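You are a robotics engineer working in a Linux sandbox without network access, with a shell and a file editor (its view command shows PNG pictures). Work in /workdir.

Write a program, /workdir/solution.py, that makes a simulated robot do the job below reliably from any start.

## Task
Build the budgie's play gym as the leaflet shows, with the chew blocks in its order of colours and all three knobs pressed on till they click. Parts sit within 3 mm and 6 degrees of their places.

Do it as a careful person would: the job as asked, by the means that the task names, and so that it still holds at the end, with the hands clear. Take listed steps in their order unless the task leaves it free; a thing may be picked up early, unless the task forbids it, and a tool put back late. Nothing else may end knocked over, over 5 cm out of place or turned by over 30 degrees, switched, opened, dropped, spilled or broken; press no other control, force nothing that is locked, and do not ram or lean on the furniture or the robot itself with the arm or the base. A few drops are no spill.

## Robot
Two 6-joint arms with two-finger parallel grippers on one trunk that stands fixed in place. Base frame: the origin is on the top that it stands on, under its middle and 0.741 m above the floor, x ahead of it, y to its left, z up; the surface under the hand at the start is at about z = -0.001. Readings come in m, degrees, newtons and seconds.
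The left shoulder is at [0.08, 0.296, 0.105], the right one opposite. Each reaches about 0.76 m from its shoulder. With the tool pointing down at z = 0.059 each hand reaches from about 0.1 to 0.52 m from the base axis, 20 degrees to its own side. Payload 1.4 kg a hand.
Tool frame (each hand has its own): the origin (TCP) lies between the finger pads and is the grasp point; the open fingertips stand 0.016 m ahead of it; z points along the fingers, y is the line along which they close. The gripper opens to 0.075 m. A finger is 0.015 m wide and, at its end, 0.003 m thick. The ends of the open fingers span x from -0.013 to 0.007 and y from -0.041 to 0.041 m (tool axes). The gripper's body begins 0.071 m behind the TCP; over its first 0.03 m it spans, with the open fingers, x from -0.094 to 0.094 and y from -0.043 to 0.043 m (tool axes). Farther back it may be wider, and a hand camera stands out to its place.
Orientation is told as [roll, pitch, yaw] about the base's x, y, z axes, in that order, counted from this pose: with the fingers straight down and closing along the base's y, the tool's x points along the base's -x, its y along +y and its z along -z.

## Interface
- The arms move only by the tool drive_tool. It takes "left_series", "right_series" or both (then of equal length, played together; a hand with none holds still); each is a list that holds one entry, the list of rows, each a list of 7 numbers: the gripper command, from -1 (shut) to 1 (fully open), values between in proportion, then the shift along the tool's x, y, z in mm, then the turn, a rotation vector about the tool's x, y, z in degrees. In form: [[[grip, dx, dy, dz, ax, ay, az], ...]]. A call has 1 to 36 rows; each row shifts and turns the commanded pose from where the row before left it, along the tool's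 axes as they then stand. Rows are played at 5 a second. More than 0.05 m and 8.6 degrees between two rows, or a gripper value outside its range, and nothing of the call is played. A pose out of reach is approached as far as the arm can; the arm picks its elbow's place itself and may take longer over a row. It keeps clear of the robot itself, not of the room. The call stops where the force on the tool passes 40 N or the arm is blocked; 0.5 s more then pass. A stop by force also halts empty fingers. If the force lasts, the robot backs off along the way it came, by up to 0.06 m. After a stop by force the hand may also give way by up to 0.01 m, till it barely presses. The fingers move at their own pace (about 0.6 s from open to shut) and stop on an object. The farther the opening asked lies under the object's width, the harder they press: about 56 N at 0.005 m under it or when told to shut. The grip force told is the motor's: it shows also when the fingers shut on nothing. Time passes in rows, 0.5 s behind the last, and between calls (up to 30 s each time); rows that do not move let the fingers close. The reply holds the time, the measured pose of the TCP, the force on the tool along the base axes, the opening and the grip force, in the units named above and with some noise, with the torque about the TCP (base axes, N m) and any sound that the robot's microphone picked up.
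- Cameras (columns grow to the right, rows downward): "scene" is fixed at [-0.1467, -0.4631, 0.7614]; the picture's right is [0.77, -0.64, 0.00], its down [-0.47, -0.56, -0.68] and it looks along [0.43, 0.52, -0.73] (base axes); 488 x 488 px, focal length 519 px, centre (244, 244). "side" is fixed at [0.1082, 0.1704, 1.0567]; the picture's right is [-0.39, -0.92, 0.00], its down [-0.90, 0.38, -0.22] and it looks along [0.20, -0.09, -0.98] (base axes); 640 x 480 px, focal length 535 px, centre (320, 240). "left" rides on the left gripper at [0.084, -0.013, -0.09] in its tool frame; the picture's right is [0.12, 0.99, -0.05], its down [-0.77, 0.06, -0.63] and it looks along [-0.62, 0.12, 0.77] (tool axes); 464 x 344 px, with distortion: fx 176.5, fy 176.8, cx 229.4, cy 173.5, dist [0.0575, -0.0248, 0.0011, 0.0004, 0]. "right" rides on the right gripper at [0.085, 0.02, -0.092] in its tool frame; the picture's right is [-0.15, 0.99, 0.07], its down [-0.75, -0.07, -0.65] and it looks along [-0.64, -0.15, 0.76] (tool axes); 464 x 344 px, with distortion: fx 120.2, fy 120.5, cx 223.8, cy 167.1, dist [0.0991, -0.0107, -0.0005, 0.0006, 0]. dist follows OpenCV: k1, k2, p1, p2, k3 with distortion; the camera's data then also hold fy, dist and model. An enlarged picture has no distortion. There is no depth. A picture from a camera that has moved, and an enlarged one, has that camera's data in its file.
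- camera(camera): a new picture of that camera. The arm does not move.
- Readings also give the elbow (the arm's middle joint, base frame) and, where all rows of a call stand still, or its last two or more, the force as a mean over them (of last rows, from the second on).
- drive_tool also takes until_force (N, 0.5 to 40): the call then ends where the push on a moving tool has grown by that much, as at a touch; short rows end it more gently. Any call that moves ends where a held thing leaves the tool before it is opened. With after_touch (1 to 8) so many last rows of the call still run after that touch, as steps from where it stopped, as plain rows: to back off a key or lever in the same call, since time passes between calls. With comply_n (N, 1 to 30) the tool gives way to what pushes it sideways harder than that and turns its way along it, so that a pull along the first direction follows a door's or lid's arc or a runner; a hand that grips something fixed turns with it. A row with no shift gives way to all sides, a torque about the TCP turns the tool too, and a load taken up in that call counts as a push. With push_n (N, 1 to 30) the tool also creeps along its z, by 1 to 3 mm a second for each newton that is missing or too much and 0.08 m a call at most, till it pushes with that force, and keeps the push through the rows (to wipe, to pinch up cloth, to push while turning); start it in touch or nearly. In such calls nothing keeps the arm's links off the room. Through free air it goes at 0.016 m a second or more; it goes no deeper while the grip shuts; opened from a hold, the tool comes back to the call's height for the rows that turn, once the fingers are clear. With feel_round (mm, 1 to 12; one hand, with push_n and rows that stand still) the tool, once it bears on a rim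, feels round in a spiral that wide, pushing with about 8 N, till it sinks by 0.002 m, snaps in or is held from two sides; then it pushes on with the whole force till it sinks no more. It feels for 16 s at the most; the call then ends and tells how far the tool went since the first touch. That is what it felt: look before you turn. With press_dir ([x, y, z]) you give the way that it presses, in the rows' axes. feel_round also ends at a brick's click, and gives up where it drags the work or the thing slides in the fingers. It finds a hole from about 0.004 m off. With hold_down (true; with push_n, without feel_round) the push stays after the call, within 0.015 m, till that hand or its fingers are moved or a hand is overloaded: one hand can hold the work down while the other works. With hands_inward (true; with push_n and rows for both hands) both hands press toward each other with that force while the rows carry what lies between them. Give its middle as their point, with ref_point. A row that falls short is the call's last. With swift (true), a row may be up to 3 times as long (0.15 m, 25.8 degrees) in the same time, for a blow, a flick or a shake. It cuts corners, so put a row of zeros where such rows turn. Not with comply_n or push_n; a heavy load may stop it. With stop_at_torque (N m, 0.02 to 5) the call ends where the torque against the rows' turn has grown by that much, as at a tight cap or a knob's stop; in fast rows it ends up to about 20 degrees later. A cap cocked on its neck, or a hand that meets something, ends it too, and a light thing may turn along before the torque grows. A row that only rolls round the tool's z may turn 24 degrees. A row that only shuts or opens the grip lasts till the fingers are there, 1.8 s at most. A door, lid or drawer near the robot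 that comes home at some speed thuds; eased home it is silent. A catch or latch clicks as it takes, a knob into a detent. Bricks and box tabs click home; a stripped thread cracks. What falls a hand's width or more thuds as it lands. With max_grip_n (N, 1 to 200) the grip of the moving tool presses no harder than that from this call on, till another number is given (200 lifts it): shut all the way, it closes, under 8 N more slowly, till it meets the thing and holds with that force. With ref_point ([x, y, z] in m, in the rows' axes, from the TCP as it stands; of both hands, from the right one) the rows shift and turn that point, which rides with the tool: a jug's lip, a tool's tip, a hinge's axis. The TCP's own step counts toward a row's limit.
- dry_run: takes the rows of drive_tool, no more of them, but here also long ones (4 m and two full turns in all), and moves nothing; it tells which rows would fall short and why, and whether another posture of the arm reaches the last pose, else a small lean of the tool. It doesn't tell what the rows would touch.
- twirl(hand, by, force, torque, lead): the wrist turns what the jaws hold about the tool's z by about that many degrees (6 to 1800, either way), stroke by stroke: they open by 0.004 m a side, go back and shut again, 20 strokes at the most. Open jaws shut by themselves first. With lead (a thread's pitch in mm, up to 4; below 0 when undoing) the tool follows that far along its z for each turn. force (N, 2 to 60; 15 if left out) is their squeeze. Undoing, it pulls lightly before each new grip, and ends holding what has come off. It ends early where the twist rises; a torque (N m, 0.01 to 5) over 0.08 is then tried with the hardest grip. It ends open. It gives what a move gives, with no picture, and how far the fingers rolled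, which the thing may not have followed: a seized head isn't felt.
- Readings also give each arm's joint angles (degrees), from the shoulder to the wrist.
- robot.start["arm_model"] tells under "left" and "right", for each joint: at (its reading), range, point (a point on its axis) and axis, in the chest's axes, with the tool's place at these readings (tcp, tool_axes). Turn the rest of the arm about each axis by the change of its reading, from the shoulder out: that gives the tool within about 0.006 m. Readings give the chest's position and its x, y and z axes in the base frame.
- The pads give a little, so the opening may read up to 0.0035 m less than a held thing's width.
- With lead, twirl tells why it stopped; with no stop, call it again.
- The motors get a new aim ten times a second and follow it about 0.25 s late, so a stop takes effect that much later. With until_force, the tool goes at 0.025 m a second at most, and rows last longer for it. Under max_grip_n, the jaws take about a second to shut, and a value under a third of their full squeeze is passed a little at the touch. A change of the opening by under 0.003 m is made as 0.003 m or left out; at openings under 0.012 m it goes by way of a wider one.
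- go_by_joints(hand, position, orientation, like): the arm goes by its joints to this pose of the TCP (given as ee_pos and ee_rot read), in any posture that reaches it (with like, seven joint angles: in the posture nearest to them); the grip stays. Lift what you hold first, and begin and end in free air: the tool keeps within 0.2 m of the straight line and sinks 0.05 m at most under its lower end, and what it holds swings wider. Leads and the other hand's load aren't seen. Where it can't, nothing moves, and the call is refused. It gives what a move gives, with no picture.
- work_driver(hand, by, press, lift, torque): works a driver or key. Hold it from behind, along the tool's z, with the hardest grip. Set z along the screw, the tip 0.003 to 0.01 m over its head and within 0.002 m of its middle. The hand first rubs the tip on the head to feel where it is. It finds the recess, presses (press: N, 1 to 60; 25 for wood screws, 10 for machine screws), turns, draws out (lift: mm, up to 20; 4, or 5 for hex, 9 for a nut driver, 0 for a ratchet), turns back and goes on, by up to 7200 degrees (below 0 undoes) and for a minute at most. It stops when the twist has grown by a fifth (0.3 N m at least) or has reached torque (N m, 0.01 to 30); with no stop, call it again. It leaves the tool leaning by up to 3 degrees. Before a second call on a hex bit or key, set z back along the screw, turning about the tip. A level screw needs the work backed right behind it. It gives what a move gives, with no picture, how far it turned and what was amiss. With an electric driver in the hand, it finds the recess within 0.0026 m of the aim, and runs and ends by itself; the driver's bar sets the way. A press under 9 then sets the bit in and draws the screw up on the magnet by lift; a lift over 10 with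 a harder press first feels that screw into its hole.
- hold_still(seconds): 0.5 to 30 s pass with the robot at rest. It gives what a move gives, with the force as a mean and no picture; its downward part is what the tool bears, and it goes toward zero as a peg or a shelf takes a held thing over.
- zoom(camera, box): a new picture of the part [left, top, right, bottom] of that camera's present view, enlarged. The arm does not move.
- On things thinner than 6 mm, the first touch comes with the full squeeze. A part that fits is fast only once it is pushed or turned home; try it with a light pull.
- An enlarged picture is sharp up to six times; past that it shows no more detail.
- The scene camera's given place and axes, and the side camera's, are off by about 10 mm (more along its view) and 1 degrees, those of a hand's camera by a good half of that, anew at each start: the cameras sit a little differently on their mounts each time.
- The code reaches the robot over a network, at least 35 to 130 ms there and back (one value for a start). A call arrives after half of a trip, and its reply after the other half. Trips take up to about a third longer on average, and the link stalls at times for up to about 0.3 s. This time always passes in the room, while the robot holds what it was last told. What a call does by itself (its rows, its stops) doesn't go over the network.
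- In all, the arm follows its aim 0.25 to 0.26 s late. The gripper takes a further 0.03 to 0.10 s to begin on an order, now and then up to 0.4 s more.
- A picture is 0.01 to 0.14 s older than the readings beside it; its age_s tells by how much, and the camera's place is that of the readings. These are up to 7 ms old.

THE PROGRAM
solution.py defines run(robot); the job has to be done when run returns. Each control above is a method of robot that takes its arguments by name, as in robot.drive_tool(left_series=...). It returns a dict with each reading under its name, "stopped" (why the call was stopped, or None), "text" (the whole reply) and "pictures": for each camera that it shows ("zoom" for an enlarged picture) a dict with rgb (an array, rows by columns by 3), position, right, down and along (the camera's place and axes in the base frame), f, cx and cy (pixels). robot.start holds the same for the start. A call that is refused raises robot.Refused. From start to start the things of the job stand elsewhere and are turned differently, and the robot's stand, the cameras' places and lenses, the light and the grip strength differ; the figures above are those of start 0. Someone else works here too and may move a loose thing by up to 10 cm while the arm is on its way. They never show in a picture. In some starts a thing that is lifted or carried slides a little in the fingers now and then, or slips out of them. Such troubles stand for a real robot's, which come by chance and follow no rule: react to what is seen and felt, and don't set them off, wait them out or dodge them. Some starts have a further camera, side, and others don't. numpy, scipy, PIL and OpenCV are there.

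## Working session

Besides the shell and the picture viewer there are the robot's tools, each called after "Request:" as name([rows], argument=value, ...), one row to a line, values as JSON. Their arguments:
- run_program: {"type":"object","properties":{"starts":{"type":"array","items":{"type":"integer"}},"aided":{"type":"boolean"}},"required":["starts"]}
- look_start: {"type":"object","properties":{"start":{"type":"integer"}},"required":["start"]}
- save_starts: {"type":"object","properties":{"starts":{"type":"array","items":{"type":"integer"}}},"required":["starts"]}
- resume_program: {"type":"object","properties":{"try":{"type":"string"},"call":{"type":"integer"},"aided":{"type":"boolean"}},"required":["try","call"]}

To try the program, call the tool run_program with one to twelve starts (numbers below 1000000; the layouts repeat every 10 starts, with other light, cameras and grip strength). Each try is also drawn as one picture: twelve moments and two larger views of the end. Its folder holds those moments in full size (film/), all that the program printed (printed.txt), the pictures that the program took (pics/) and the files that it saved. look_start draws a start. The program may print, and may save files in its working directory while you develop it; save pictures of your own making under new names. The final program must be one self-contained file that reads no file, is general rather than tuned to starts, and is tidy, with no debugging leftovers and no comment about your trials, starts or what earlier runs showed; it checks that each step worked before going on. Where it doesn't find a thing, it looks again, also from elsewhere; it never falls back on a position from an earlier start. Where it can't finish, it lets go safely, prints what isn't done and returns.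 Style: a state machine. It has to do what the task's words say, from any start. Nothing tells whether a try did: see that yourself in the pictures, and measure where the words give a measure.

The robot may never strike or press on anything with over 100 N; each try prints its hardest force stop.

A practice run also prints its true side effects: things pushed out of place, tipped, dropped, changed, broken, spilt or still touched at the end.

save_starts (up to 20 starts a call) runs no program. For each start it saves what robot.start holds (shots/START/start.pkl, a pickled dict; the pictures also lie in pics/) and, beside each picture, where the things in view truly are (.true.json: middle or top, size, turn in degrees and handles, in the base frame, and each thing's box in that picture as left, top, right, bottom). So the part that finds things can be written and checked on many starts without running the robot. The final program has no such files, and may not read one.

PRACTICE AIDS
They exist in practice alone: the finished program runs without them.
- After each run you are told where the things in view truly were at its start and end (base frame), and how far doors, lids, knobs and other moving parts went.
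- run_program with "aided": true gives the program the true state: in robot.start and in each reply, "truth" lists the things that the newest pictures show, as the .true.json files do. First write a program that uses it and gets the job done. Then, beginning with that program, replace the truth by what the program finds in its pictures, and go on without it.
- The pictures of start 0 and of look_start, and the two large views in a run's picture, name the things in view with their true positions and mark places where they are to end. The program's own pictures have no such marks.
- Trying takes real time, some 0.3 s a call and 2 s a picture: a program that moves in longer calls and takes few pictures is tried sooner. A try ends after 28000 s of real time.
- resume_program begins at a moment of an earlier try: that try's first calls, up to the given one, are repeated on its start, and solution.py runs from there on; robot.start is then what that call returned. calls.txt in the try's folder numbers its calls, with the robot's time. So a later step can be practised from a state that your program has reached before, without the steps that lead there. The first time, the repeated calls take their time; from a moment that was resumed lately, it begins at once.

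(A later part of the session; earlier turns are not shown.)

```bash
cd /workdir && ls -la . src runs v | head -100 && cat src/a_geom.py
```

```text
.:
total 288
drwxr-xr-x  8 agent agent  4096 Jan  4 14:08 .
drwxr-xr-x 22 root  root   4096 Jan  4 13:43 ..
-rw-r--r--  1 agent agent 62416 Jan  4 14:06 boardfits.pkl
-rw-r--r--  1 agent agent 62450 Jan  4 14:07 boardfits2.pkl
-rw-r--r--  1 agent agent  1780 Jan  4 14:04 colstat.py
-rw-r--r--  1 agent agent  2088 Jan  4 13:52 dev0.py
-rw-r--r--  1 agent agent  1282 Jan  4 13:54 dev1.py
-rw-r--r--  1 agent agent  3105 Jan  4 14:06 devv.py
-rw-r--r--  1 agent agent 82350 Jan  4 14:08 kin.pkl
-rw-r--r--  1 agent agent   747 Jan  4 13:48 mont.py
-rw-r--r--  1 agent agent   796 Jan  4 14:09 o1
-rw-r--r--  1 agent agent   483 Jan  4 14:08 o2
drwxr-xr-x  2 agent agent  4096 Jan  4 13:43 pics
drwxr-xr-x 11 agent agent  4096 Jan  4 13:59 runs
drwxr-xr-x 42 agent agent  4096 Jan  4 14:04 shots
-rw-r--r--  1 agent agent  1185 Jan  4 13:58 solution.py
drwxr-xr-x  2 agent agent  4096 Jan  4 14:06 src
drwxr-xr-x  3 agent agent  4096 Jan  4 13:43 start0
-rw-r--r--  1 agent agent  1123 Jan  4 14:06 t1.py
-rw-r--r--  1 agent agent   831 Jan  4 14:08 t2.py
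-rw-r--r--  1 agent agent   939 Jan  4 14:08 t3.py
drwxr-xr-x  2 agent agent  4096 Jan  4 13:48 v

runs:
total 44
drwxr-xr-x 11 agent agent 4096 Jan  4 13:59 .
drwxr-xr-x  8 agent agent 4096 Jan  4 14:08 ..
drwxr-xr-x  3 agent agent 4096 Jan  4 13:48 002_start1
drwxr-xr-x  4 agent agent 4096 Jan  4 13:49 003_start3
drwxr-xr-x  4 agent agent 4096 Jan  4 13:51 004_start14
drwxr-xr-x  4 agent agent 4096 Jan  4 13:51 004_start3
drwxr-xr-x  4 agent agent 4096 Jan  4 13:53 005_start3
drwxr-xr-x  4 agent agent 4096 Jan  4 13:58 006_start12
drwxr-xr-x  4 agent agent 4096 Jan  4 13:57 006_start2
drwxr-xr-x  4 agent agent 4096 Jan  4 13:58 006_start22
drwxr-xr-x  4 agent agent 4096 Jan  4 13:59 007_start22

src:
total 44
drwxr-xr-x 2 agent agent  4096 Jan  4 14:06 .
drwxr-xr-x 8 agent agent  4096 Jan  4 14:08 ..
-rw-r--r-- 1 agent agent  4961 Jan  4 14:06 a_geom.py
-rw-r--r-- 1 agent agent  9855 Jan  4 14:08 b_shapes.py
-rw-r--r-- 1 agent agent 14343 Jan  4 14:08 c_vision.py

v:
total 4596
drwxr-xr-x 2 agent agent    4096 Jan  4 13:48 .
drwxr-xr-x 8 agent agent    4096 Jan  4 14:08 ..
-rw-r--r-- 1 agent agent 2064990 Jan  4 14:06 a.png
-rw-r--r-- 1 agent agent 2627140 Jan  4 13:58 b.png
import itertools
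from dataclasses import dataclass, field

import cv2
import numpy as np
from scipy.optimize import least_squares
from scipy.spatial import ConvexHull
from scipy.spatial.transform import Rotation

MM = 1e-3
DEG = np.pi / 180
X, Y, Z = np.eye(3)
HANDS = ("left", "right")


# ---------------------------------------------------------------- poses

def norm(v):
    return np.linalg.norm(v, axis=-1)


def unit(v):
    v = np.asarray(v, float)
    return v / np.maximum(norm(v), 1e-12)[..., None]


def pose(shift=(0, 0, 0), turn=(0, 0, 0)):
    """4 x 4 pose from a position and a rotation vector."""
    T = np.eye(4)
    T[:3, :3] = cv2.Rodrigues(np.array(turn, float))[0]
    T[:3, 3] = shift
    return T


def nudges(twists):
    """Poses from an array of (shift, rotation vector) rows."""
    T = np.tile(np.eye(4), (len(twists), 1, 1))
    T[:, :3, :3] = Rotation.from_rotvec(twists[:, 3:]).as_matrix()
    T[:, :3, 3] = twists[:, :3]
    return T


def spin(axis, angle):
    return pose(turn=np.asarray(axis) * angle)


def inverse(T):
    return np.linalg.inv(T)


def apply(T, points):
    """Points moved by one pose, or by each of a stack of poses."""
    shift = T[:3, 3] if T.ndim == 2 else T[..., None, :3, 3]
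    return np.asarray(points) @ T[..., :3, :3].swapaxes(-1, -2) + shift


def rotvec(T):
    return Rotation.from_matrix(T[..., :3, :3]).as_rotvec()


def twist(T):
    return np.r_[T[:3, 3], rotvec(T)]


def adjoint(T):
    """Carries a small motion, told in the frame T, over to the frame that T is told in."""
    A = np.zeros((6, 6))
    A[:3, :3] = A[3:, 3:] = T[:3, :3]
    A[:3, 3:] = np.cross(T[:3, 3], T[:3, :3].T).T
    return A


def spread(shift_mm, turn_deg):
    """Six standard deviations of a pose; each argument is one number or three."""
    return np.r_[np.ones(3) * shift_mm * MM, np.ones(3) * turn_deg * DEG]


def shifted(T, shift):
    return pose(shift) @ T


def wrap(angle):
    return (angle + np.pi) % (2 * np.pi) - np.pi


# ---------------------------------------------------------------- arm kinematics

ARM_BASE = {"left": np.array([0.06, 0.3, 0.105]), "right": np.array([0.06, -0.3, 0.105])}
SHOULDER, UPPER_ARM, FOREARM, FOREARM_BEND, WRIST = 0.02, 0.264, 0.25224, -0.24017, 0.074
TCP_FROM_WRIST = np.array([0.044, 0.0, 0.1663])
JOINT_LOW = np.array([-140, -88, 20, -88, -88, -118]) * DEG
JOINT_HIGH = np.array([140, 118, 175, 88, 88, 118]) * DEG


def axis_turns(axis, angles):
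    """Rotation matrices about a coordinate axis, one for each angle."""
    i, j = (axis + 1) % 3, (axis + 2) % 3
    R = np.zeros(np.shape(angles) + (3, 3))
    R[..., axis, axis] = 1
    R[..., i, i] = R[..., j, j] = np.cos(angles)
    R[..., j, i] = np.sin(angles)
    R[..., i, j] = -np.sin(angles)
    return R


def arm_chain(hand, q):
    """Tool pose, joint points and joint axes for joint angles of shape (..., 6)."""
    q = np.asarray(q, float)
    heading = axis_turns(2, q[..., 0])
    outward, across, up = heading[..., 0], heading[..., 1], heading[..., 2]
    lean = np.cumsum(q[..., 1:4], axis=-1)
    points = [ARM_BASE[hand] + 0 * up, ARM_BASE[hand] + SHOULDER * outward]
    for k, (length, bend) in enumerate(((UPPER_ARM, 0), (FOREARM, FOREARM_BEND), (WRIST, 0))):
        angle = lean[..., k, None] + bend
        points.append(points[-1] + length * (np.sin(angle) * outward + np.cos(angle) * up))
    pitched = heading @ axis_turns(1, lean[..., 2])
    T = np.zeros(q.shape[:-1] + (4, 4))
    T[..., :3, :3] = pitched @ axis_turns(0, q[..., 4]) @ axis_turns(2, q[..., 5])
    T[..., :3, 3] = points[-1] + T[..., :3, :3] @ TCP_FROM_WRIST
    T[..., 3, 3] = 1
    axes = [up, across, across, across, pitched[..., 0], T[..., :3, 2]]
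    return T, np.stack(points + points[-1:], -2), np.stack(axes, -2)


def tool_pose(hand, q):
    return arm_chain(hand, q)[0]


def joints_for(hand, T):
    """Elbow-up joint angles for tool poses of shape (..., 4, 4), whether in range or not."""
    R = T[..., :3, :3]
    wrist = T[..., :3, 3] - R @ TCP_FROM_WRIST - ARM_BASE[hand]
    heading = np.arctan2(wrist[..., 1], wrist[..., 0])
    M = axis_turns(2, -heading) @ R
    pitch = np.arctan2(-M[..., 0, 2], -M[..., 2, 2]) + np.pi
    out = np.hypot(wrist[..., 0], wrist[..., 1]) - SHOULDER - WRIST * np.sin(pitch)
    up = wrist[..., 2] - WRIST * np.cos(pitch)
    cosine = (out ** 2 + up ** 2 - UPPER_ARM ** 2 - FOREARM ** 2) / (2 * UPPER_ARM * FOREARM)
    bend = np.arccos(np.clip(cosine, -1, 1))
    shoulder = np.arctan2(out, up) - np.arctan2(FOREARM * np.sin(bend), UPPER_ARM + FOREARM * np.cos(bend))
    elbow = bend - FOREARM_BEND
    return np.stack([heading, shoulder, elbow, wrap(pitch - shoulder - elbow),
                     -np.arcsin(np.clip(M[..., 1, 2], -1, 1)), np.arctan2(M[..., 1, 0], M[..., 1, 1])], -1)


def joint_room(q):
    """How far the tightest joint is from the end of its range; negative if beyond."""
    return np.minimum(q - JOINT_LOW, JOINT_HIGH - q).min(-1)
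```

```bash
cd /workdir && cat src/b_shapes.py src/c_vision.py
```

```text
# ---------------------------------------------------------------- shapes
# A piece is (edges, clouds). An edge holds its two ends and the normals of the faces beside it and
# serves to find the outline in a picture; the convex hulls of the clouds fill the piece's volume.

def corners(xs, ys, zs):
    return np.array(list(itertools.product(xs, ys, zs)), float)


def hull_piece(points):
    hull = ConvexHull(points)
    edges = []
    for i, (face, beside) in enumerate(zip(hull.simplices, hull.neighbors)):
        for k, j in enumerate(beside):
            mine, other = hull.equations[i, :3], hull.equations[j, :3]
            if i < j and mine @ other < 0.9999:
                edges.append([*hull.points[np.delete(face, k)], mine, other])
    return np.array(edges), [hull.points]


def box_piece(xs, ys, zs, bevel=0.0):
    sharp = corners(xs, ys, zs)
    inward = np.sign(sharp.mean(0) - sharp) * bevel
    return hull_piece(np.vstack([sharp + inward * (1 - axis) for axis in np.eye(3)]))[0], [sharp]


def revolved(profile, angles):
    r, z = np.asarray(profile, float).T[..., None]
    return np.stack([r * np.cos(angles), r * np.sin(angles), z + 0 * angles], -1)


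def turned_piece(profile, runs=()):
    """A profile of (radius, height), with the air on its right, turned about z; runs index its convex stretches."""
    profile = np.array(profile, float)
    way = unit(np.diff(profile, axis=0))
    angles = np.linspace(0, 2 * np.pi, 48, endpoint=False)
    points = revolved(profile, angles)
    normals = revolved(way[:, ::-1] * [1, -1], angles + angles[1] / 2)
    lengthwise = np.stack([points[:-1], points[1:], normals, np.roll(normals, 1, 1)], 2)[np.abs(way[:, 1]) > 0.01]
    around = np.stack([points[1:-1], np.roll(points[1:-1], -1, 1), normals[:-1], normals[1:]], 2)
    convex = way[:-1, 0] * way[1:, 1] > way[:-1, 1] * way[1:, 0]
    outside = way[np.abs(way[:, 1]) > 0.01, 1] > 0
    edges = np.vstack([lengthwise[outside].reshape(-1, 4, 3), around[convex].reshape(-1, 4, 3)])
    return edges, [revolved(profile[first:last + 1], angles[::3]).reshape(-1, 3) for first, last in runs]


def hole_rim(x, y, z, radius, bevel):
    return moved(turned_piece([(radius + 5, 0), (radius + 1.2 * bevel, 0), (radius, -bevel), (radius, -5)]), pose((x, y, z)))


def slot_rim(x, y, z, length, width, bevel):
    edges = []
    for along, across, a, b in ((X, Y, length / 2, width / 2), (Y, X, width / 2, length / 2)):
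        for wall in (across, -across):
            for out, down, face in ((1.2 * bevel, 0, Z), (0, bevel, -wall)):
                middle = np.array([x, y, z - down]) + (b + out) * wall
                edges.append([middle - a * along, middle + a * along, face, unit(1.2 * Z - wall)])
    return np.array(edges), []


def rod_piece(start, end, radius):
    length = norm(np.subtract(end, start))
    way = np.subtract(end, start) / length
    lean = unit(np.cross(Z, way)) * np.arccos(np.clip(way[2], -1, 1)) if way[2] > -0.9999 else np.pi * X
    return moved(turned_piece([(radius, 0), (radius, length)], [(0, 1)]), pose(start, lean))


def moved(piece, T):
    edges, clouds = piece
    edges = edges @ T[:3, :3].T
    edges[:, :2] += T[:3, 3]
    return edges, [apply(T, cloud) for cloud in clouds]


class Shape:
    """Pieces drawn in millimetres, joined and scaled to metres."""

    def __init__(self, pieces, scale=1.0):
        edges = np.vstack([piece[0] for piece in pieces])
        cuts = np.ceil(norm(edges[:, 1] - edges[:, 0]) / 8).astype(int)
        index = np.concatenate([np.arange(n) for n in cuts])[:, None]
        edges = np.repeat(edges, cuts, 0)
        self.run = (edges[:, 1] - edges[:, 0]) / np.repeat(cuts, cuts)[:, None] * scale * MM
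        self.start = edges[:, 0] * scale * MM + index * self.run
        self.faces = edges[:, 2:]
        self.crease = (edges[:, 2] * edges[:, 3]).sum(1) < 0.75
        hulls = [ConvexHull(cloud * scale * MM) for piece in pieces for cloud in piece[1]]
        self.solids = [np.unique(hull.equations.round(6), axis=0) for hull in hulls]
        self.points = np.vstack([hull.points[hull.vertices] for hull in hulls])
        self.low, self.high = self.points.min(0), self.points.max(0)
        self.middle = (self.low + self.high) / 2
        self.radius = norm(self.points - self.middle).max()
        self.box = corners(*zip(self.low, self.high))

    def distance(self, points):
        """How far points, in the shape's own frame, are outside it at least."""
        return np.min([(points @ planes[:, :3].T + planes[:, 3]).max(-1) for planes in self.solids], 0)

    def hides(self, eye, points, margin):
        """Whether the shape, grown by the margin, lies between the eye and each point."""
        hidden = np.zeros(len(points), bool)
        for planes in self.solids:
            gap = planes[:, :3] @ eye + planes[:, 3] - margin
            rate = (points - eye) @ planes[:, :3].T + 1e-12
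            crossing = -gap / rate
            hidden |= np.where(rate < 0, crossing, 0).max(1, initial=0) < np.where(rate > 0, crossing, 1).min(1, initial=1)
        return hidden


# ---------------------------------------------------------------- the kit, in millimetres at its nominal size

def board_pieces(length=280, width=170, feet=3, height=30, post_x=-115, post2_x=25, post_y=58, chew_x=100, chew_y=45, cup_x=92, cup_y=-43, cup_r=22.5, hole_r=9.4, bevel=0.8,
                 slot_x=-55, slot_y=-4, slot2_y=-64, slot_l=109, slot_w=11):
    return [box_piece((-length / 2, length / 2), (-width / 2, width / 2), (feet, height)),
            hole_rim(post_x, post_y, height, hole_r, bevel), hole_rim(post2_x, post_y, height, hole_r, bevel),
            hole_rim(chew_x, chew_y, height, hole_r, bevel), hole_rim(cup_x, cup_y, height, cup_r, bevel),
            slot_rim(slot_x, slot_y, height, slot_l, slot_w, bevel), slot_rim(slot_x, slot2_y, height, slot_l, slot_w, bevel)]


def side_pieces(length=108, thick=10, top=84, rise=18, notch=11, depth=10, pitch=36):
    outline, clouds = [(-length / 2, 0)], []
    for k in range(3):
        x, z = (k - 1) * pitch, top - (2 - k) * rise
        left, right = -length / 2 if k == 0 else x - pitch / 2, length / 2 if k == 2 else x + pitch / 2
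        for a, b, height in ((left, x - notch / 2, z), (x - notch / 2, x + notch / 2, z - depth), (x + notch / 2, right, z)):
            outline += [(a, height), (b, height)]
            clouds.append(corners((a, b) if a == left else (left if height < z else a, length / 2), (-thick / 2, thick / 2), (0, height)))
    points = np.array([(x, 0, z) for x, z in outline + [(length / 2, 0)]], float)
    normals = unit(np.cross(np.roll(points, -1, 0) - points, Y))
    edges = []
    for i, here in enumerate(points):
        there = points[(i + 1) % len(points)]
        edges += [[here + face * thick / 2, there + face * thick / 2, normals[i], face] for face in (Y, -Y)]
        if np.cross(normals[i - 1], normals[i])[1] > 0:
            edges.append([here - Y * thick / 2, here + Y * thick / 2, normals[i - 1], normals[i]])
    return [(np.array(edges), clouds)]


def rung_pieces(half=42, thick=7, thin=5, body=22, neck=24, bevel=0.8):
    upper = [(thick, body), (thin, neck), (thin, half - bevel), (thin - bevel, half), (0, half)]
    return [turned_piece([(r, -z) for r, z in upper[::-1]] + upper, [(1, 3), (3, 6), (6, 8)])]


def post_pieces(length=192, shoulder=170, thick=9, thin=5, bevel=1.0, bevel2=1.0):
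    return [turned_piece([(0, 0), (thick - 1, 0), (thick, 1), (thick, shoulder - bevel2), (thick - bevel2, shoulder), (thin, shoulder),
                          (thin, length - bevel), (thin - bevel, length), (0, length)], [(1, 4), (5, 7)])]


def chew_pieces(length=116.5, shoulder=34, thick=9, thin=5, bevel=1.0, bevel2=1.0):
    return post_pieces(length, shoulder, thick, thin, bevel, bevel2)


def pierced_pieces(x, width, height, edge, hole, bevel):
    rim = hole_rim(x, 0, height / 2, hole, bevel)
    return [box_piece((x - width / 2, x + width / 2), (-width / 2, width / 2), (-height / 2, height / 2), edge),
            rim, moved(rim, spin(X, np.pi))]


def block_pieces(width=30, height=18, edge=0.5, hole=5.5, bevel=1.0):
    return pierced_pieces(0, width, height, edge, hole, bevel)


def beam_pieces(span=70, width=24, height=12, edge=0.5, hole=5.5, bevel=1.0, rod=6):
    return (pierced_pieces(span, width, height, edge, hole, bevel) + pierced_pieces(-span, width, height, edge, hole, bevel)
            + [rod_piece((width / 2 - span, 0, 0), (span - width / 2, 0, 0), rod)])


def cup_pieces(radius=22, height=34, wall=3, bevel=1.0):
    return [turned_piece([(0, 0), (radius - bevel, 0), (radius, bevel), (radius, height), (radius - wall, height), (radius - wall, 3)], [(1, 3)])]


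def knob_pieces(radius=12, height=24, wall=17, r1=10, z1=21.5, r2=6, bevel=1.0):
    return [turned_piece([(0, 0), (radius - bevel, 0), (radius, bevel), (radius, wall), (r1, z1), (r2, height), (0, height)], [(1, 5)])]


def purple_pieces(radius=10, height=22, wall=16, r1=8.5, z1=20, r2=5, bevel=1.0):
    return knob_pieces(radius, height, wall, r1, z1, r2, bevel)


def swing_pieces(half=45, bar=7, bevel=1.0, wire=1.6, span=39, z1=46, z2=64, back=9, centre=86, arc=9, tip=6, flare=0.0):
    profile = [(0, -half), (bar - bevel, -half), (bar, bevel - half), (bar, half - bevel), (bar - bevel, half), (0, half)]
    path = [(0, bar), (0, z1), (back, z2)]
    path += [(back - arc + arc * np.cos(a), centre + arc * np.sin(a)) for a in np.linspace(0, np.pi, 7)]
    path.append((back - 2 * arc - flare, centre - tip))
    return [moved(turned_piece(profile, [(1, 4)]), spin(Y, np.pi / 2))] + [
        rod_piece((x, *a), (x, *b), wire) for x in (-span, span) for a, b in zip(path, path[1:])]


def rack_pieces(length=170, width=150, height=24):
    return [box_piece((-length / 2, length / 2), (-width / 2, width / 2), (0, height))]


# ---------------------------------------------------------------- seeing: models fitted to the edges in pictures

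COLOURS = {  # hue from, to; saturation from, to
    "wood": (20, 48, 0.30, 0.72), "rack": (-5, 26, 0.30, 0.75), "orange": (12, 34, 0.64, 1), "yellow": (36, 62, 0.58, 1),
    "green": (95, 155, 0.38, 1), "blue": (200, 236, 0.36, 1), "purple": (248, 305, 0.28, 1), "pink": (315, 365, 0.28, 0.60),
    "red": (342, 374, 0.62, 1), "white": (-180, 540, 0, 0.24)}
TONES = (np.arange(256, dtype=np.float32) / 255) ** 1.7
SLANTS = 8
CHANCE = np.random.default_rng(0)


class Frame:
    """Something with a pose in the base frame that a fit may correct."""

    def __init__(self, T):
        self.T = T


class Body(Frame):
    def __init__(self, name, shape, T=None, colour=None, margin=0.0):
        super().__init__(T)
        self.name, self.shape, self.colour, self.margin = name, shape, colour, margin

    @property
    def middle(self):
        return apply(self.T, self.shape.middle)

    @property
    def box(self):
        return apply(self.T, self.shape.box)


def hidden_by(bodies, eye, points, own=None):
    """Which of the points the bodies hide from the eye."""
    hidden = np.zeros(len(points), bool)
    rays = points - eye
    for body in bodies:
        nearest = np.clip(rays @ (body.middle - eye) / (rays * rays).sum(1), 0, 1)
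        near = ~hidden & (norm(eye + nearest[:, None] * rays - body.middle) < body.shape.radius + body.margin)
        if near.any():
            local = inverse(body.T)
            margin = -1.1 * MM if body is own else body.margin
            hidden[near] = body.shape.hides(apply(local, eye), apply(local, points[near]), margin)
    return hidden


class View:
    """A picture without distortion, taken by a camera that sits at `mount` on `frame`."""

    def __init__(self, picture, frame, mount=np.eye(4), blockers=()):
        self.rgb, self.f = picture["rgb"], picture["f"]
        self.centre = np.array([picture["cx"], picture["cy"]]) - 0.5
        self.size = np.array(self.rgb.shape[1::-1])
        self.frame, self.mount, self.blockers = frame, mount, list(blockers)
        self.tone = cv2.GaussianBlur(TONES[self.rgb], (0, 0), 0.7)
        self.hsv = cv2.cvtColor(cv2.GaussianBlur(self.rgb / np.float32(255), (0, 0), 0.9), cv2.COLOR_RGB2HSV)
        self.masks, self.gaps = {}, {}

    @property
    def T(self):
        return self.frame.T @ self.mount

    def pixels(self, seen):
        """Pixels of points given in the camera's frame."""
        return seen[..., :2] / np.maximum(seen[..., 2:], 1e-4) * self.f + self.centre

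    def project(self, points):
        return self.pixels(apply(inverse(self.T), points))

    def inside(self, pixels, border=3):
        return ((pixels >= border) & (pixels <= self.size - 1 - border)).all(-1)

    def rays(self, pixels):
        flat = (np.asarray(pixels, float) - self.centre) / self.f
        return np.concatenate([flat, np.ones_like(flat[..., :1])], -1) @ self.T[:3, :3].T

    def on_level(self, pixels, z):
        """Where the rays through the pixels come down to a height."""
        rays, eye = self.rays(pixels), self.T[:3, 3]
        return eye + rays * (z - eye[2]) / np.minimum(rays[..., 2:], -1e-3)

    def mask(self, colour):
        if colour not in self.masks:
            first, last, pale, deep = COLOURS[colour]
            hue, saturation, value = cv2.split(self.hsv)
            self.masks[colour] = (((hue - first) % 360 <= last - first) & (saturation >= pale) & (saturation <= deep)
                                  & (value > (0.3 if colour == "white" else 0.07))).astype(np.uint8)
        return self.masks[colour]

    def edge_gaps(self, colour):
        """For each slant of an edge, every pixel's distance to the next such edge that borders on the colour."""
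        if colour not in self.gaps:
            contrast = 0.5 * np.log(self.tone + 0.04)
            gx, gy = cv2.Sobel(contrast, -1, 1, 0), cv2.Sobel(contrast, -1, 0, 1)
            edges = cv2.Canny((gx * 125).astype(np.int16), (gy * 125).astype(np.int16), 18, 40, L2gradient=True) > 0
            if colour:
                edges &= cv2.dilate(self.mask(colour), np.ones((5, 5), np.uint8)) > 0
            slant = np.arctan2(2 * (gx * gy).sum(2), (gx * gx - gy * gy).sum(2)) / (2 * np.pi) * SLANTS
            self.gaps[colour] = np.stack([np.minimum(cv2.distanceTransform(
                (~(edges & (np.abs((slant - k + SLANTS / 2) % SLANTS - SLANTS / 2) < 0.95))).astype(np.uint8),
                cv2.DIST_L2, 3), 250).astype(np.uint8) for k in range(SLANTS)])
        return self.gaps[colour]


def sample(image, pixels):
    return cv2.remap(image, pixels.astype(np.float32), None, cv2.INTER_LINEAR, borderMode=cv2.BORDER_REPLICATE)


@dataclass
class Outline:
    """Points on the edges that a body shows in a view."""
    points: np.ndarray
    pixels: np.ndarray
    normals: np.ndarray
    depth: np.ndarray
    rim: np.ndarray


def outline(view, body, others=(), count=250):
    shape, to_camera = body.shape, inverse(view.T) @ body.T
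    facing = np.einsum("ekj,ej->ek", shape.faces, inverse(to_camera)[:3, 3] - shape.start) > 0
    rim = facing[:, 0] != facing[:, 1]
    edges = np.flatnonzero(rim | (facing[:, 0] & shape.crease))
    start = view.pixels(apply(to_camera, shape.start[edges]))
    run = view.pixels(apply(to_camera, shape.start[edges] + shape.run[edges])) - start
    ends = np.r_[0, np.cumsum(norm(run) * (view.inside(start, -20) & view.inside(start + run, -20)))]
    marks = np.arange(1, ends[-1], max(ends[-1] / count, 2))
    k = np.searchsorted(ends, marks) - 1
    points = shape.start[edges[k]] + ((marks - ends[k]) / np.diff(ends)[k])[:, None] * shape.run[edges[k]]
    seen = apply(to_camera, points)
    pixels, normals = view.pixels(seen), unit(run[k, ::-1] * [1, -1])
    outward = view.pixels(apply(to_camera, points + 0.1 * MM * shape.faces[edges[k]].sum(1))) - pixels
    normals *= np.where((outward * normals).sum(1) < 0, -1, 1)[:, None]
    keep = view.inside(pixels)
    bodies = [body, *view.blockers, *(other for other in others if other is not body)]
    keep[keep] = ~hidden_by(bodies, view.T[:3, 3], apply(body.T, points[keep]), body)
    return Outline(points[keep], pixels[keep], normals[keep], seen[keep, 2], rim[edges[k]][keep])


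def edge_offsets(view, line, colour, reach):
    """For each outline point: the offset along its normal to the likeliest edge, and how clear that edge is."""
    half = int(np.ceil(reach.max())) + 3
    steps = np.arange(-half, half + 0.1, 0.5)
    track = line.pixels[:, None] + steps[:, None] * line.normals[:, None]
    aside = 1.2 * (line.normals[:, ::-1] * [1, -1])[:, None]
    left, middle, right = (sample(view.tone, track + k * aside) for k in (-1, 0, 1))
    across = norm((left + middle + right)[:, 3:] - (left + middle + right)[:, :-3]) / 4.5
    along = norm((right - left)[:, 1:-2] + (right - left)[:, 2:-1]) / 4.8
    steps = steps[2:-3] + 0.25
    before, peak, after = across[:, :-2], across[:, 1:-1], across[:, 2:]
    level = 2 * (middle[:, 2:-3].mean(2) + 0.04)
    strength = np.maximum((peak - 1.5 * along[:, 1:-1]) / level - 0.012, 0) * (peak >= before) * (peak > after)
    clarity = strength / (strength + 0.04)
    if colour:
        tinted = cv2.dilate(sample(view.mask(colour), track - 2 * line.normals[:, None]), np.ones((1, 5), np.uint8))
        either = cv2.dilate(tinted, np.ones((1, 9), np.uint8), anchor=(0, 0))
        clarity = clarity * (0.3 + 0.7 * np.where(line.rim[:, None], tinted, either)[:, 2:-3])
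    best = np.arange(len(peak)), (clarity * np.maximum(1 - (steps / (reach[:, None] + 1)) ** 2, 0) ** 2).argmax(1)
    fine = (before - after)[best] / np.minimum((before - 2 * peak + after)[best], -1e-6) / 4
    return steps[best[1]] + np.clip(fine, -0.25, 0.25), clarity[best] * (best[1] > 0)


@dataclass
class Link:
    """What is known of a frame beforehand: its pose on its parent (the base, if none) and how sure that is."""
    frame: Frame
    sigma: np.ndarray
    parent: Frame = None
    mean: np.ndarray = None

    def __post_init__(self):
        if self.mean is None:
            self.mean = self.relative()

    def relative(self):
        return inverse(self.parent.T) @ self.frame.T if self.parent else self.frame.T


class Fit:
    """Moves the linked frames till the bodies' outlines lie on the edges in the views."""

    def __init__(self, pairs, links, others=(), stages=(2.0, 1.0, 0.5, 0.2, 0.0)):
        self.pairs, self.links, self.others = pairs, links, others
        self.slots = {link.frame: slice(6 * i, 6 * i + 6) for i, link in enumerate(links)}
        prior = self.priors()[0]
        doubt = np.linalg.inv(prior.T @ prior)
        for stage in stages:
            self.matches = [match for pair in pairs if (match := self.match(*pair, doubt * stage ** 2))]
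            for _ in range(3):
                self.step()

    def priors(self):
        J, errors = np.zeros((6 * len(self.links),) * 2), []
        for link in self.links:
            rows = self.slots[link.frame]
            J[rows, rows] = np.diag(1 / link.sigma)
            if link.parent in self.slots:
                J[rows, self.slots[link.parent]] = -adjoint(inverse(link.relative())) / link.sigma[:, None]
            errors.append(twist(inverse(link.relative()) @ link.mean) / link.sigma)
        return J, np.concatenate(errors)

    def slopes(self, view, body, line):
        """The outline's pixels, and how they move along their normals as each frame moves."""
        to_camera = inverse(view.T) @ body.T
        seen = apply(to_camera, line.points)
        pull = np.c_[line.normals, -(line.normals * seen[:, :2]).sum(1) / seen[:, 2]] * view.f / seen[:, 2:]
        pull = pull @ to_camera[:3, :3]
        own = np.c_[pull, np.cross(line.points, pull)]
        J = np.zeros((len(seen), 6 * len(self.links)))
        if body in self.slots:
            J[:, self.slots[body]] += own
        if view.frame in self.slots:
            J[:, self.slots[view.frame]] -= own @ adjoint(inverse(body.T) @ view.frame.T)
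        return view.pixels(seen), J

    def match(self, view, body, doubt):
        line = outline(view, body, self.others)
        if len(line.points) < 8:
            return None
        J = self.slopes(view, body, line)[1]
        noise = np.hypot(0.35, 0.15 * MM * view.f / line.depth)
        reach = np.clip(np.sqrt(np.einsum("ij,jk,ik->i", J, doubt, J)) + 3 * noise, 1.5, 22)
        offsets, clarity = edge_offsets(view, line, body.colour, reach)
        return view, body, line, line.pixels + offsets[:, None] * line.normals, clarity, noise, reach

    def step(self):
        J, errors = self.priors()
        H, g = J.T @ J, J.T @ errors
        self.support = {}
        for view, body, line, found, clarity, noise, reach in self.matches:
            pixels, J = self.slopes(view, body, line)
            errors = ((found - pixels) * line.normals).sum(1)
            weights = clarity / (1 + (errors / (0.5 * reach)) ** 2) ** 2 / noise ** 2 * 0.15
            H, g = H + J.T @ (weights[:, None] * J), g + J.T @ (weights * errors)
            self.support[view, body] = (np.abs(errors) < 0.5 + 2 * noise) & (clarity > 0.2)
        self.covariance = np.linalg.inv(H)
        change = self.covariance @ g
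        for frame, rows in self.slots.items():
            frame.T = frame.T @ pose(change[rows][:3], change[rows][3:])

    def share(self, body, frame=None):
        """The share of a body's outline that lies on edges, in all views or in those taken from one frame."""
        hits = [hit for (view, seen), hit in self.support.items() if seen is body and frame in (None, view.frame)]
        return np.concatenate(hits).sum() / (sum(map(len, hits)) + 10) if hits else 0.0

    def doubt(self, frame, point, other=None):
        """The standard deviation of a point of a frame along its worst direction, relative to another frame."""
        J = np.zeros((3, len(self.covariance)))
        for node, sign in ((frame, 1), (other, -1)):
            if node in self.slots:
                J[:, self.slots[node]] = sign * adjoint(pose(-apply(frame.T, point)) @ node.T)[:3]
        return np.sqrt(np.linalg.eigvalsh(J @ self.covariance @ J.T)[-1])


def search(pairs, frame, starts, sigma, others=(), count=500):
    """Tries many poses of a frame around the starts and leaves it at the best; returns its misfit from 0 to 1."""

    def lines_at(T):
        frame.T = T
        lines = [(view, body, outline(view, body, others, 70)) for view, body in pairs]
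        return [entry for entry in lines if len(entry[2].points) >= 8]

    def misfit(poses, lines, blur):
        total, points = np.full(len(poses), 6.0), 10
        for view, body, line in lines:
            to_camera = inverse(view.T) @ poses if body is frame else inverse(poses @ view.mount) @ body.T
            pixels = view.pixels(apply(to_camera, line.points))
            if (view, body) not in scatter:
                scatter[view, body] = np.median(norm(pixels - pixels[0]))
            tolerance = np.clip(blur * scatter[view, body], 2.5, 30)
            slant = np.rint(np.arctan2(line.normals[:, 1], line.normals[:, 0]) / np.pi * SLANTS).astype(int) % SLANTS
            at = np.clip(np.rint(pixels), 0, view.size - 1).astype(int)
            gaps = np.minimum(view.edge_gaps(body.colour)[slant, at[..., 1], at[..., 0]] / tolerance, 1)
            total, points = total + np.where(view.inside(pixels, 0), gaps, 0.8).sum(1), points + len(slant)
        return total / points

    scatter = {}
    tips = [(1.0, T, T) for T in starts]
    for width, keep in ((1.0, 8), (0.35, 5), (0.15, 3), (0.06, 2), (0.025, 1)):
        tried = []
        for _, T, origin in tips:
            number = count * max(1, 6 // len(tips)) if width == 1 else 200
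            poses = T @ nudges(np.vstack([np.zeros(6), CHANCE.normal(size=(number, 6)) * sigma * width]))
            costs = misfit(poses, lines_at(T), 0.35 * width)
            away = inverse(origin) @ poses
            costs += 0.004 * ((np.c_[away[:, :3, 3], rotvec(away)] / np.maximum(sigma, spread(1, 1))) ** 2).sum(1)
            tried += [(costs[i], poses[i], origin) for i in np.argsort(costs)[:max(1, keep // len(tips))]]
        tips = sorted(tried, key=lambda tip: tip[0])[:keep]
    frame.T = tips[0][1]
    return tips[0][0]
```

```bash
cd /workdir && cat dev0.py dev1.py devv.py mont.py solution.py
```

```text
exec(open('/workdir/src/a_geom.py').read())
import pickle
DOWN=np.diag([-1.,1,-1])
def read_pose(r,h):
    T=np.eye(4);T[:3,:3]=Rotation.from_euler('xyz',r[h+'_ee_rot'],degrees=True).as_matrix()@DOWN;T[:3,3]=r[h+'_ee_pos'];return T
class A:
    def __init__(s,robot,h):
        s.robot=robot;s.h=h;s.r=robot.start;s.cmd=read_pose(s.r,h);s.g=1
    def T(s): return read_pose(s.r,s.h)
    def q(s): return joints_for(s.h,s.T())
    def qc(s): return joints_for(s.h,s.cmd)
    def play(s,Ts,**k):
        rows=[]
        for T in Ts:
            D=inverse(s.cmd)@T;s.cmd=T
            rows.append([s.g,*map(float,D[:3,3]/MM),*map(float,rotvec(D)/DEG)])
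        for i in range(0,len(rows),36):
            s.r=s.robot.drive_tool(**{s.h+'_series':[rows[i:i+36]]},**k)
            if s.r['stopped']: print('STOP',s.r['stopped'])
        return s.r
    def goq(s,q,hold=2):
        q0=s.qc()
        for n in range(1,200):
            Ts=tool_pose(s.h,q0+(q-q0)*np.linspace(0,1,n+1)[:,None])
            D=inverse(Ts[:-1])@Ts[1:]
            if norm(D[:,:3,3]).max()<0.04 and norm(rotvec(D)).max()<8*DEG: break
        return s.play(list(Ts[1:])+[Ts[-1]]*hold)
    def go(s,T,**k):
        q=joints_for(s.h,T); assert joint_room(q)>0,q/DEG
        return s.goq(q,**k)
    def grip(s,w):
        s.g=w/0.0375-1; return s.play([s.cmd])
def polar(h,az,r,z,tilt,roll=0,side=0):
    b=ARM_BASE[h]*[1,1,0]
    return pose(b,Z*az*DEG)@pose([r,0,z],Y*(180-tilt)*DEG)@spin(X,side*DEG)@spin(Z,roll*DEG)
def campose(p):
    T=np.eye(4);T[:3,:3]=np.c_[p['right'],p['down'],p['along']];T[:3,3]=p['position'];return T
def proj(p,P):
    Pc=apply(inverse(campose(p)),np.atleast_2d(P))
    K=np.array([[p['f'],0,p['cx']],[0,p.get('fy',p['f']),p['cy']],[0,0,1]])
    return cv2.projectPoints(Pc,np.zeros(3),np.zeros(3),K,np.array(p.get('dist',np.zeros(5)),float))[0][:,0]
def zoomat(robot,cam,p,P,pad=0):
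    uv=proj(p,P);H,W=p['rgb'].shape[:2]
    lo=np.clip(uv.min(0)-pad,0,[W-20,H-20]);hi=np.clip(uv.max(0)+pad,lo+20,[W,H])
    return robot.zoom(camera=cam,box=[int(v) for v in(*lo,*hi)])['pictures']['zoom']
exec(open('/workdir/dev0.py').read())
FING=[(x,z,r) for z,r,xs in((14.5,1.5,(5.5,-3.5)),(6,2.5,(4.5,-4,-12)),(-4,3.5,(3.5,-8,-20)),(-15,5,(2,-14,-30)),(-28,7.5,(0,-20,-40)),(-42,10.5,(-3,-30,-57)),(-54,13,(-5,-32,-60,-86))) for x in xs]
def balls(h,q,w=75):
    B=[(x,sg*(w/2+r),z,r) for x,z,r in FING for sg in(-1,1)]+[(x,y,-70,13) for x in(-4,-30,-58,-85) for y in(-30,0,30)]+[(-44,0,-100,32),(-44,0,-130,32),(88,17*(1 if h=='right' else -1),-100,25)]
    B=np.array(B)*MM
    T,P,Ax=arm_chain(h,q)
    c=np.einsum('nij,kj->nki',T[:,:3,:3],B[:,:3])+T[:,None,:3,3]
    e=[P[:,4],P[:,4]-0.04*Ax[:,4]]+[P[:,2]+(P[:,3]-P[:,2])*t for t in(0,.25,.5,.75,1)]
    return np.concatenate([c,np.stack(e,1)],1),np.r_[B[:,3],[.045]*7]
def clear(h,q,boxes,zt):
    c,r=balls(h,q);d=(c[...,2]-r-zt).min(1)
    for T,half in boxes:
        l=np.abs(apply(inverse(T),c))-half
        d=np.minimum(d,(norm(np.maximum(l,0))+np.minimum(l.max(-1),0)-r).min(1))
    return d
def truth_boxes(truth):
    B=[];zt=0
    for t in truth:
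        n=t['name'];h=np.array(t['size'])/2
        if t['tilt']>45: h=np.array([.055,.055,.012])
        B.append((pose(t['centre'],Z*t['yaw']*DEG),h))
        if 'board' in n: zt=t['foot_top_z'][0]
    B.append((pose([0,0,.3]),np.array([.06,.06,.5])))
    return B,zt
for f in ('a_geom','b_shapes','c_vision'): exec(open(f'/workdir/src/{f}.py').read())
import pickle,time
from mont import mont
np.set_printoptions(precision=2,suppress=True,linewidth=170)
def campose(p):
    T=np.eye(4);T[:3,:3]=Rotation.from_matrix(np.c_[p['right'],p['down'],p['along']]).as_matrix();T[:3,3]=p['position'];return T
def draw(view,bodies,others=(),S=1):
    im=cv2.resize(view.rgb[:,:,::-1].copy(),None,fx=S,fy=S,interpolation=2)
    for b in bodies:
        l=outline(view,b,others,count=200)
        for p,r in zip((l.pixels+.5)*S-.5,l.rim): cv2.circle(im,tuple(np.rint(p*8).astype(int)),5,(255,255,0) if r else (255,0,255),-1,cv2.LINE_AA,3)
    return im
import inspect
from scipy.spatial import cKDTree
def fitparams(fn,s,items,names=None,iters=8,P=None,stages=(.05,.02,0),psig=2.0,quiet=False):
    """items: list of (pairs, links, others); bodies whose .fn is fn get the new shape"""
    P0={k:v.default for k,v in inspect.signature(fn).parameters.items()};P0.update(P or {});P=dict(P0)
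    names=names or list(P)
    for it in range(iters):
        sh=Shape(fn(**P),s);alts=[Shape(fn(**{**P,n:P[n]+0.1}),s) for n in names]
        H=np.eye(len(names))/psig**2;g=np.zeros(len(names));shares=[]
        for pairs,links,others in items:
            for v,b in pairs:
                if getattr(b,'fn',None) is fn: b.shape=sh
            fit=Fit(pairs,links,others,stages=stages[:2] if it<iters-3 else stages)
            Jp,ep=fit.priors();A=[np.c_[Jp,np.zeros((len(Jp),len(names)))]];E=[ep]
            for view,body,line,found,clar,noise,reach in fit.matches:
                px,J=fit.slopes(view,body,line);e=((found-px)*line.normals).sum(1)
                w=np.sqrt(clar/(1+(e/(.5*reach))**2)**2/noise**2*.15)
                K=np.zeros((len(e),len(names)))
                if body.shape is sh:
                    shares.append(fit.share(body))
                    def near(shape):
                        d=line.points[:,None]-shape.start[None]
                        _,idx=cKDTree(shape.start+shape.run/2).query(line.points,40)
                        d=line.points[:,None]-shape.start[idx];r=shape.run[idx]
                        t=np.clip((d*r).sum(2)/np.maximum((r*r).sum(2),1e-14),0,1);c=shape.start[idx]+t[...,None]*r
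                        return c[np.arange(len(c)),norm(c-line.points[:,None]).argmin(1)]
                    for k,a in enumerate(alts):
                        K[:,k]=((view.project(apply(body.T,near(a)))-px)*line.normals).sum(1)/0.1
                A.append(np.c_[J,K]*w[:,None]);E.append(e*w)
            A=np.vstack(A);E=np.concatenate(E);n=len(Jp);M=A.T@A;r=A.T@E
            S=M[n:,:n]@np.linalg.inv(M[:n,:n]);H+=M[n:,n:]-S@M[:n,n:];g+=r[n:]-S@r[:n]
        d=np.linalg.solve(H,g)
        for n,x in zip(names,d): P[n]+=float(np.clip(x,-2,2))
        for n in names:
            if n.startswith(('bevel','edge')): P[n]=max(P[n],.15)
    sd=np.sqrt(np.diag(np.linalg.inv(H)))
    print(fn.__name__,'share %.2f min %.2f n %d'%(np.mean(shares),np.min(shares),len(shares)),', '.join('%s=%.2f(%.2f)'%(n,P[n],e) for n,e in zip(names,sd)))
    return P
import sys,cv2,numpy as np
def mont(files,out,cols=3,scale=1.0,label=True):
    ims=[cv2.imread(f) if isinstance(f,str) else f for f in files]
    ims=[cv2.resize(i,None,fx=scale,fy=scale,interpolation=cv2.INTER_CUBIC if scale>1 else cv2.INTER_AREA) for i in ims]
    h=max(i.shape[0] for i in ims);w=max(i.shape[1] for i in ims)
    rows=(len(ims)+cols-1)//cols
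    M=np.zeros((rows*h,cols*w,3),np.uint8)
    for k,i in enumerate(ims):
        r,c=divmod(k,cols)
        M[r*h:r*h+i.shape[0],c*w:c*w+i.shape[1]]=i
        if label and isinstance(files[k],str): cv2.putText(M,files[k][-34:],(c*w+3,r*h+12),0,0.42,(0,255,255),1)
    cv2.imwrite(out,M)
if __name__=='__main__':
    mont(sys.argv[4:],sys.argv[1],int(sys.argv[2]),float(sys.argv[3]))
exec(open('/workdir/dev1.py').read())
def run(robot):
    np.set_printoptions(precision=1,suppress=True,linewidth=170)
    a=A(robot,'left')
    def txt(r): return [l for l in r['text'].split('\n') if not l.startswith(('left_','right_','chest','clock','left joints'))]
    def rep(t): print(t,txt(a.r),a.r['stopped'],a.q()/DEG,(a.q()-a.qc())/DEG)
    a.go(shifted(a.cmd,[-0.1,0,0.01]))
    a.goq(np.array([-8.4,-27.5,136.6,64.4,-11.4,-31.6])*DEG);rep('a')
    a.goq(np.array([-34,-18.1,132.3,77,-1.4,103.3])*DEG);rep('b')
    a.cmd=a.T()
    a.go(polar('left',0,0.25,0.15,10));rep('c')
    for tilt in (-10,0,15,30):
      for z in (0.02,0.15):
        l=[]
        for roll in (0,45,90,-90):
            best=None
            for r in (0.26,0.22,0.2,0.18,0.16,0.14,0.12):
                T=polar('left',0,r,z,tilt,roll)
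                if joint_room(joints_for('left',T))<0: continue
                D=inverse(a.cmd)@T
                t=robot.dry_run(left_series=[[[1,*map(float,D[:3,3]/MM),*map(float,rotvec(D)/DEG)]]])['text']
                if 'short' in t: last=t;break
                best=r;good=t
            l.append(best)
        print(tilt,z,l)
    print(last);print(good)
```

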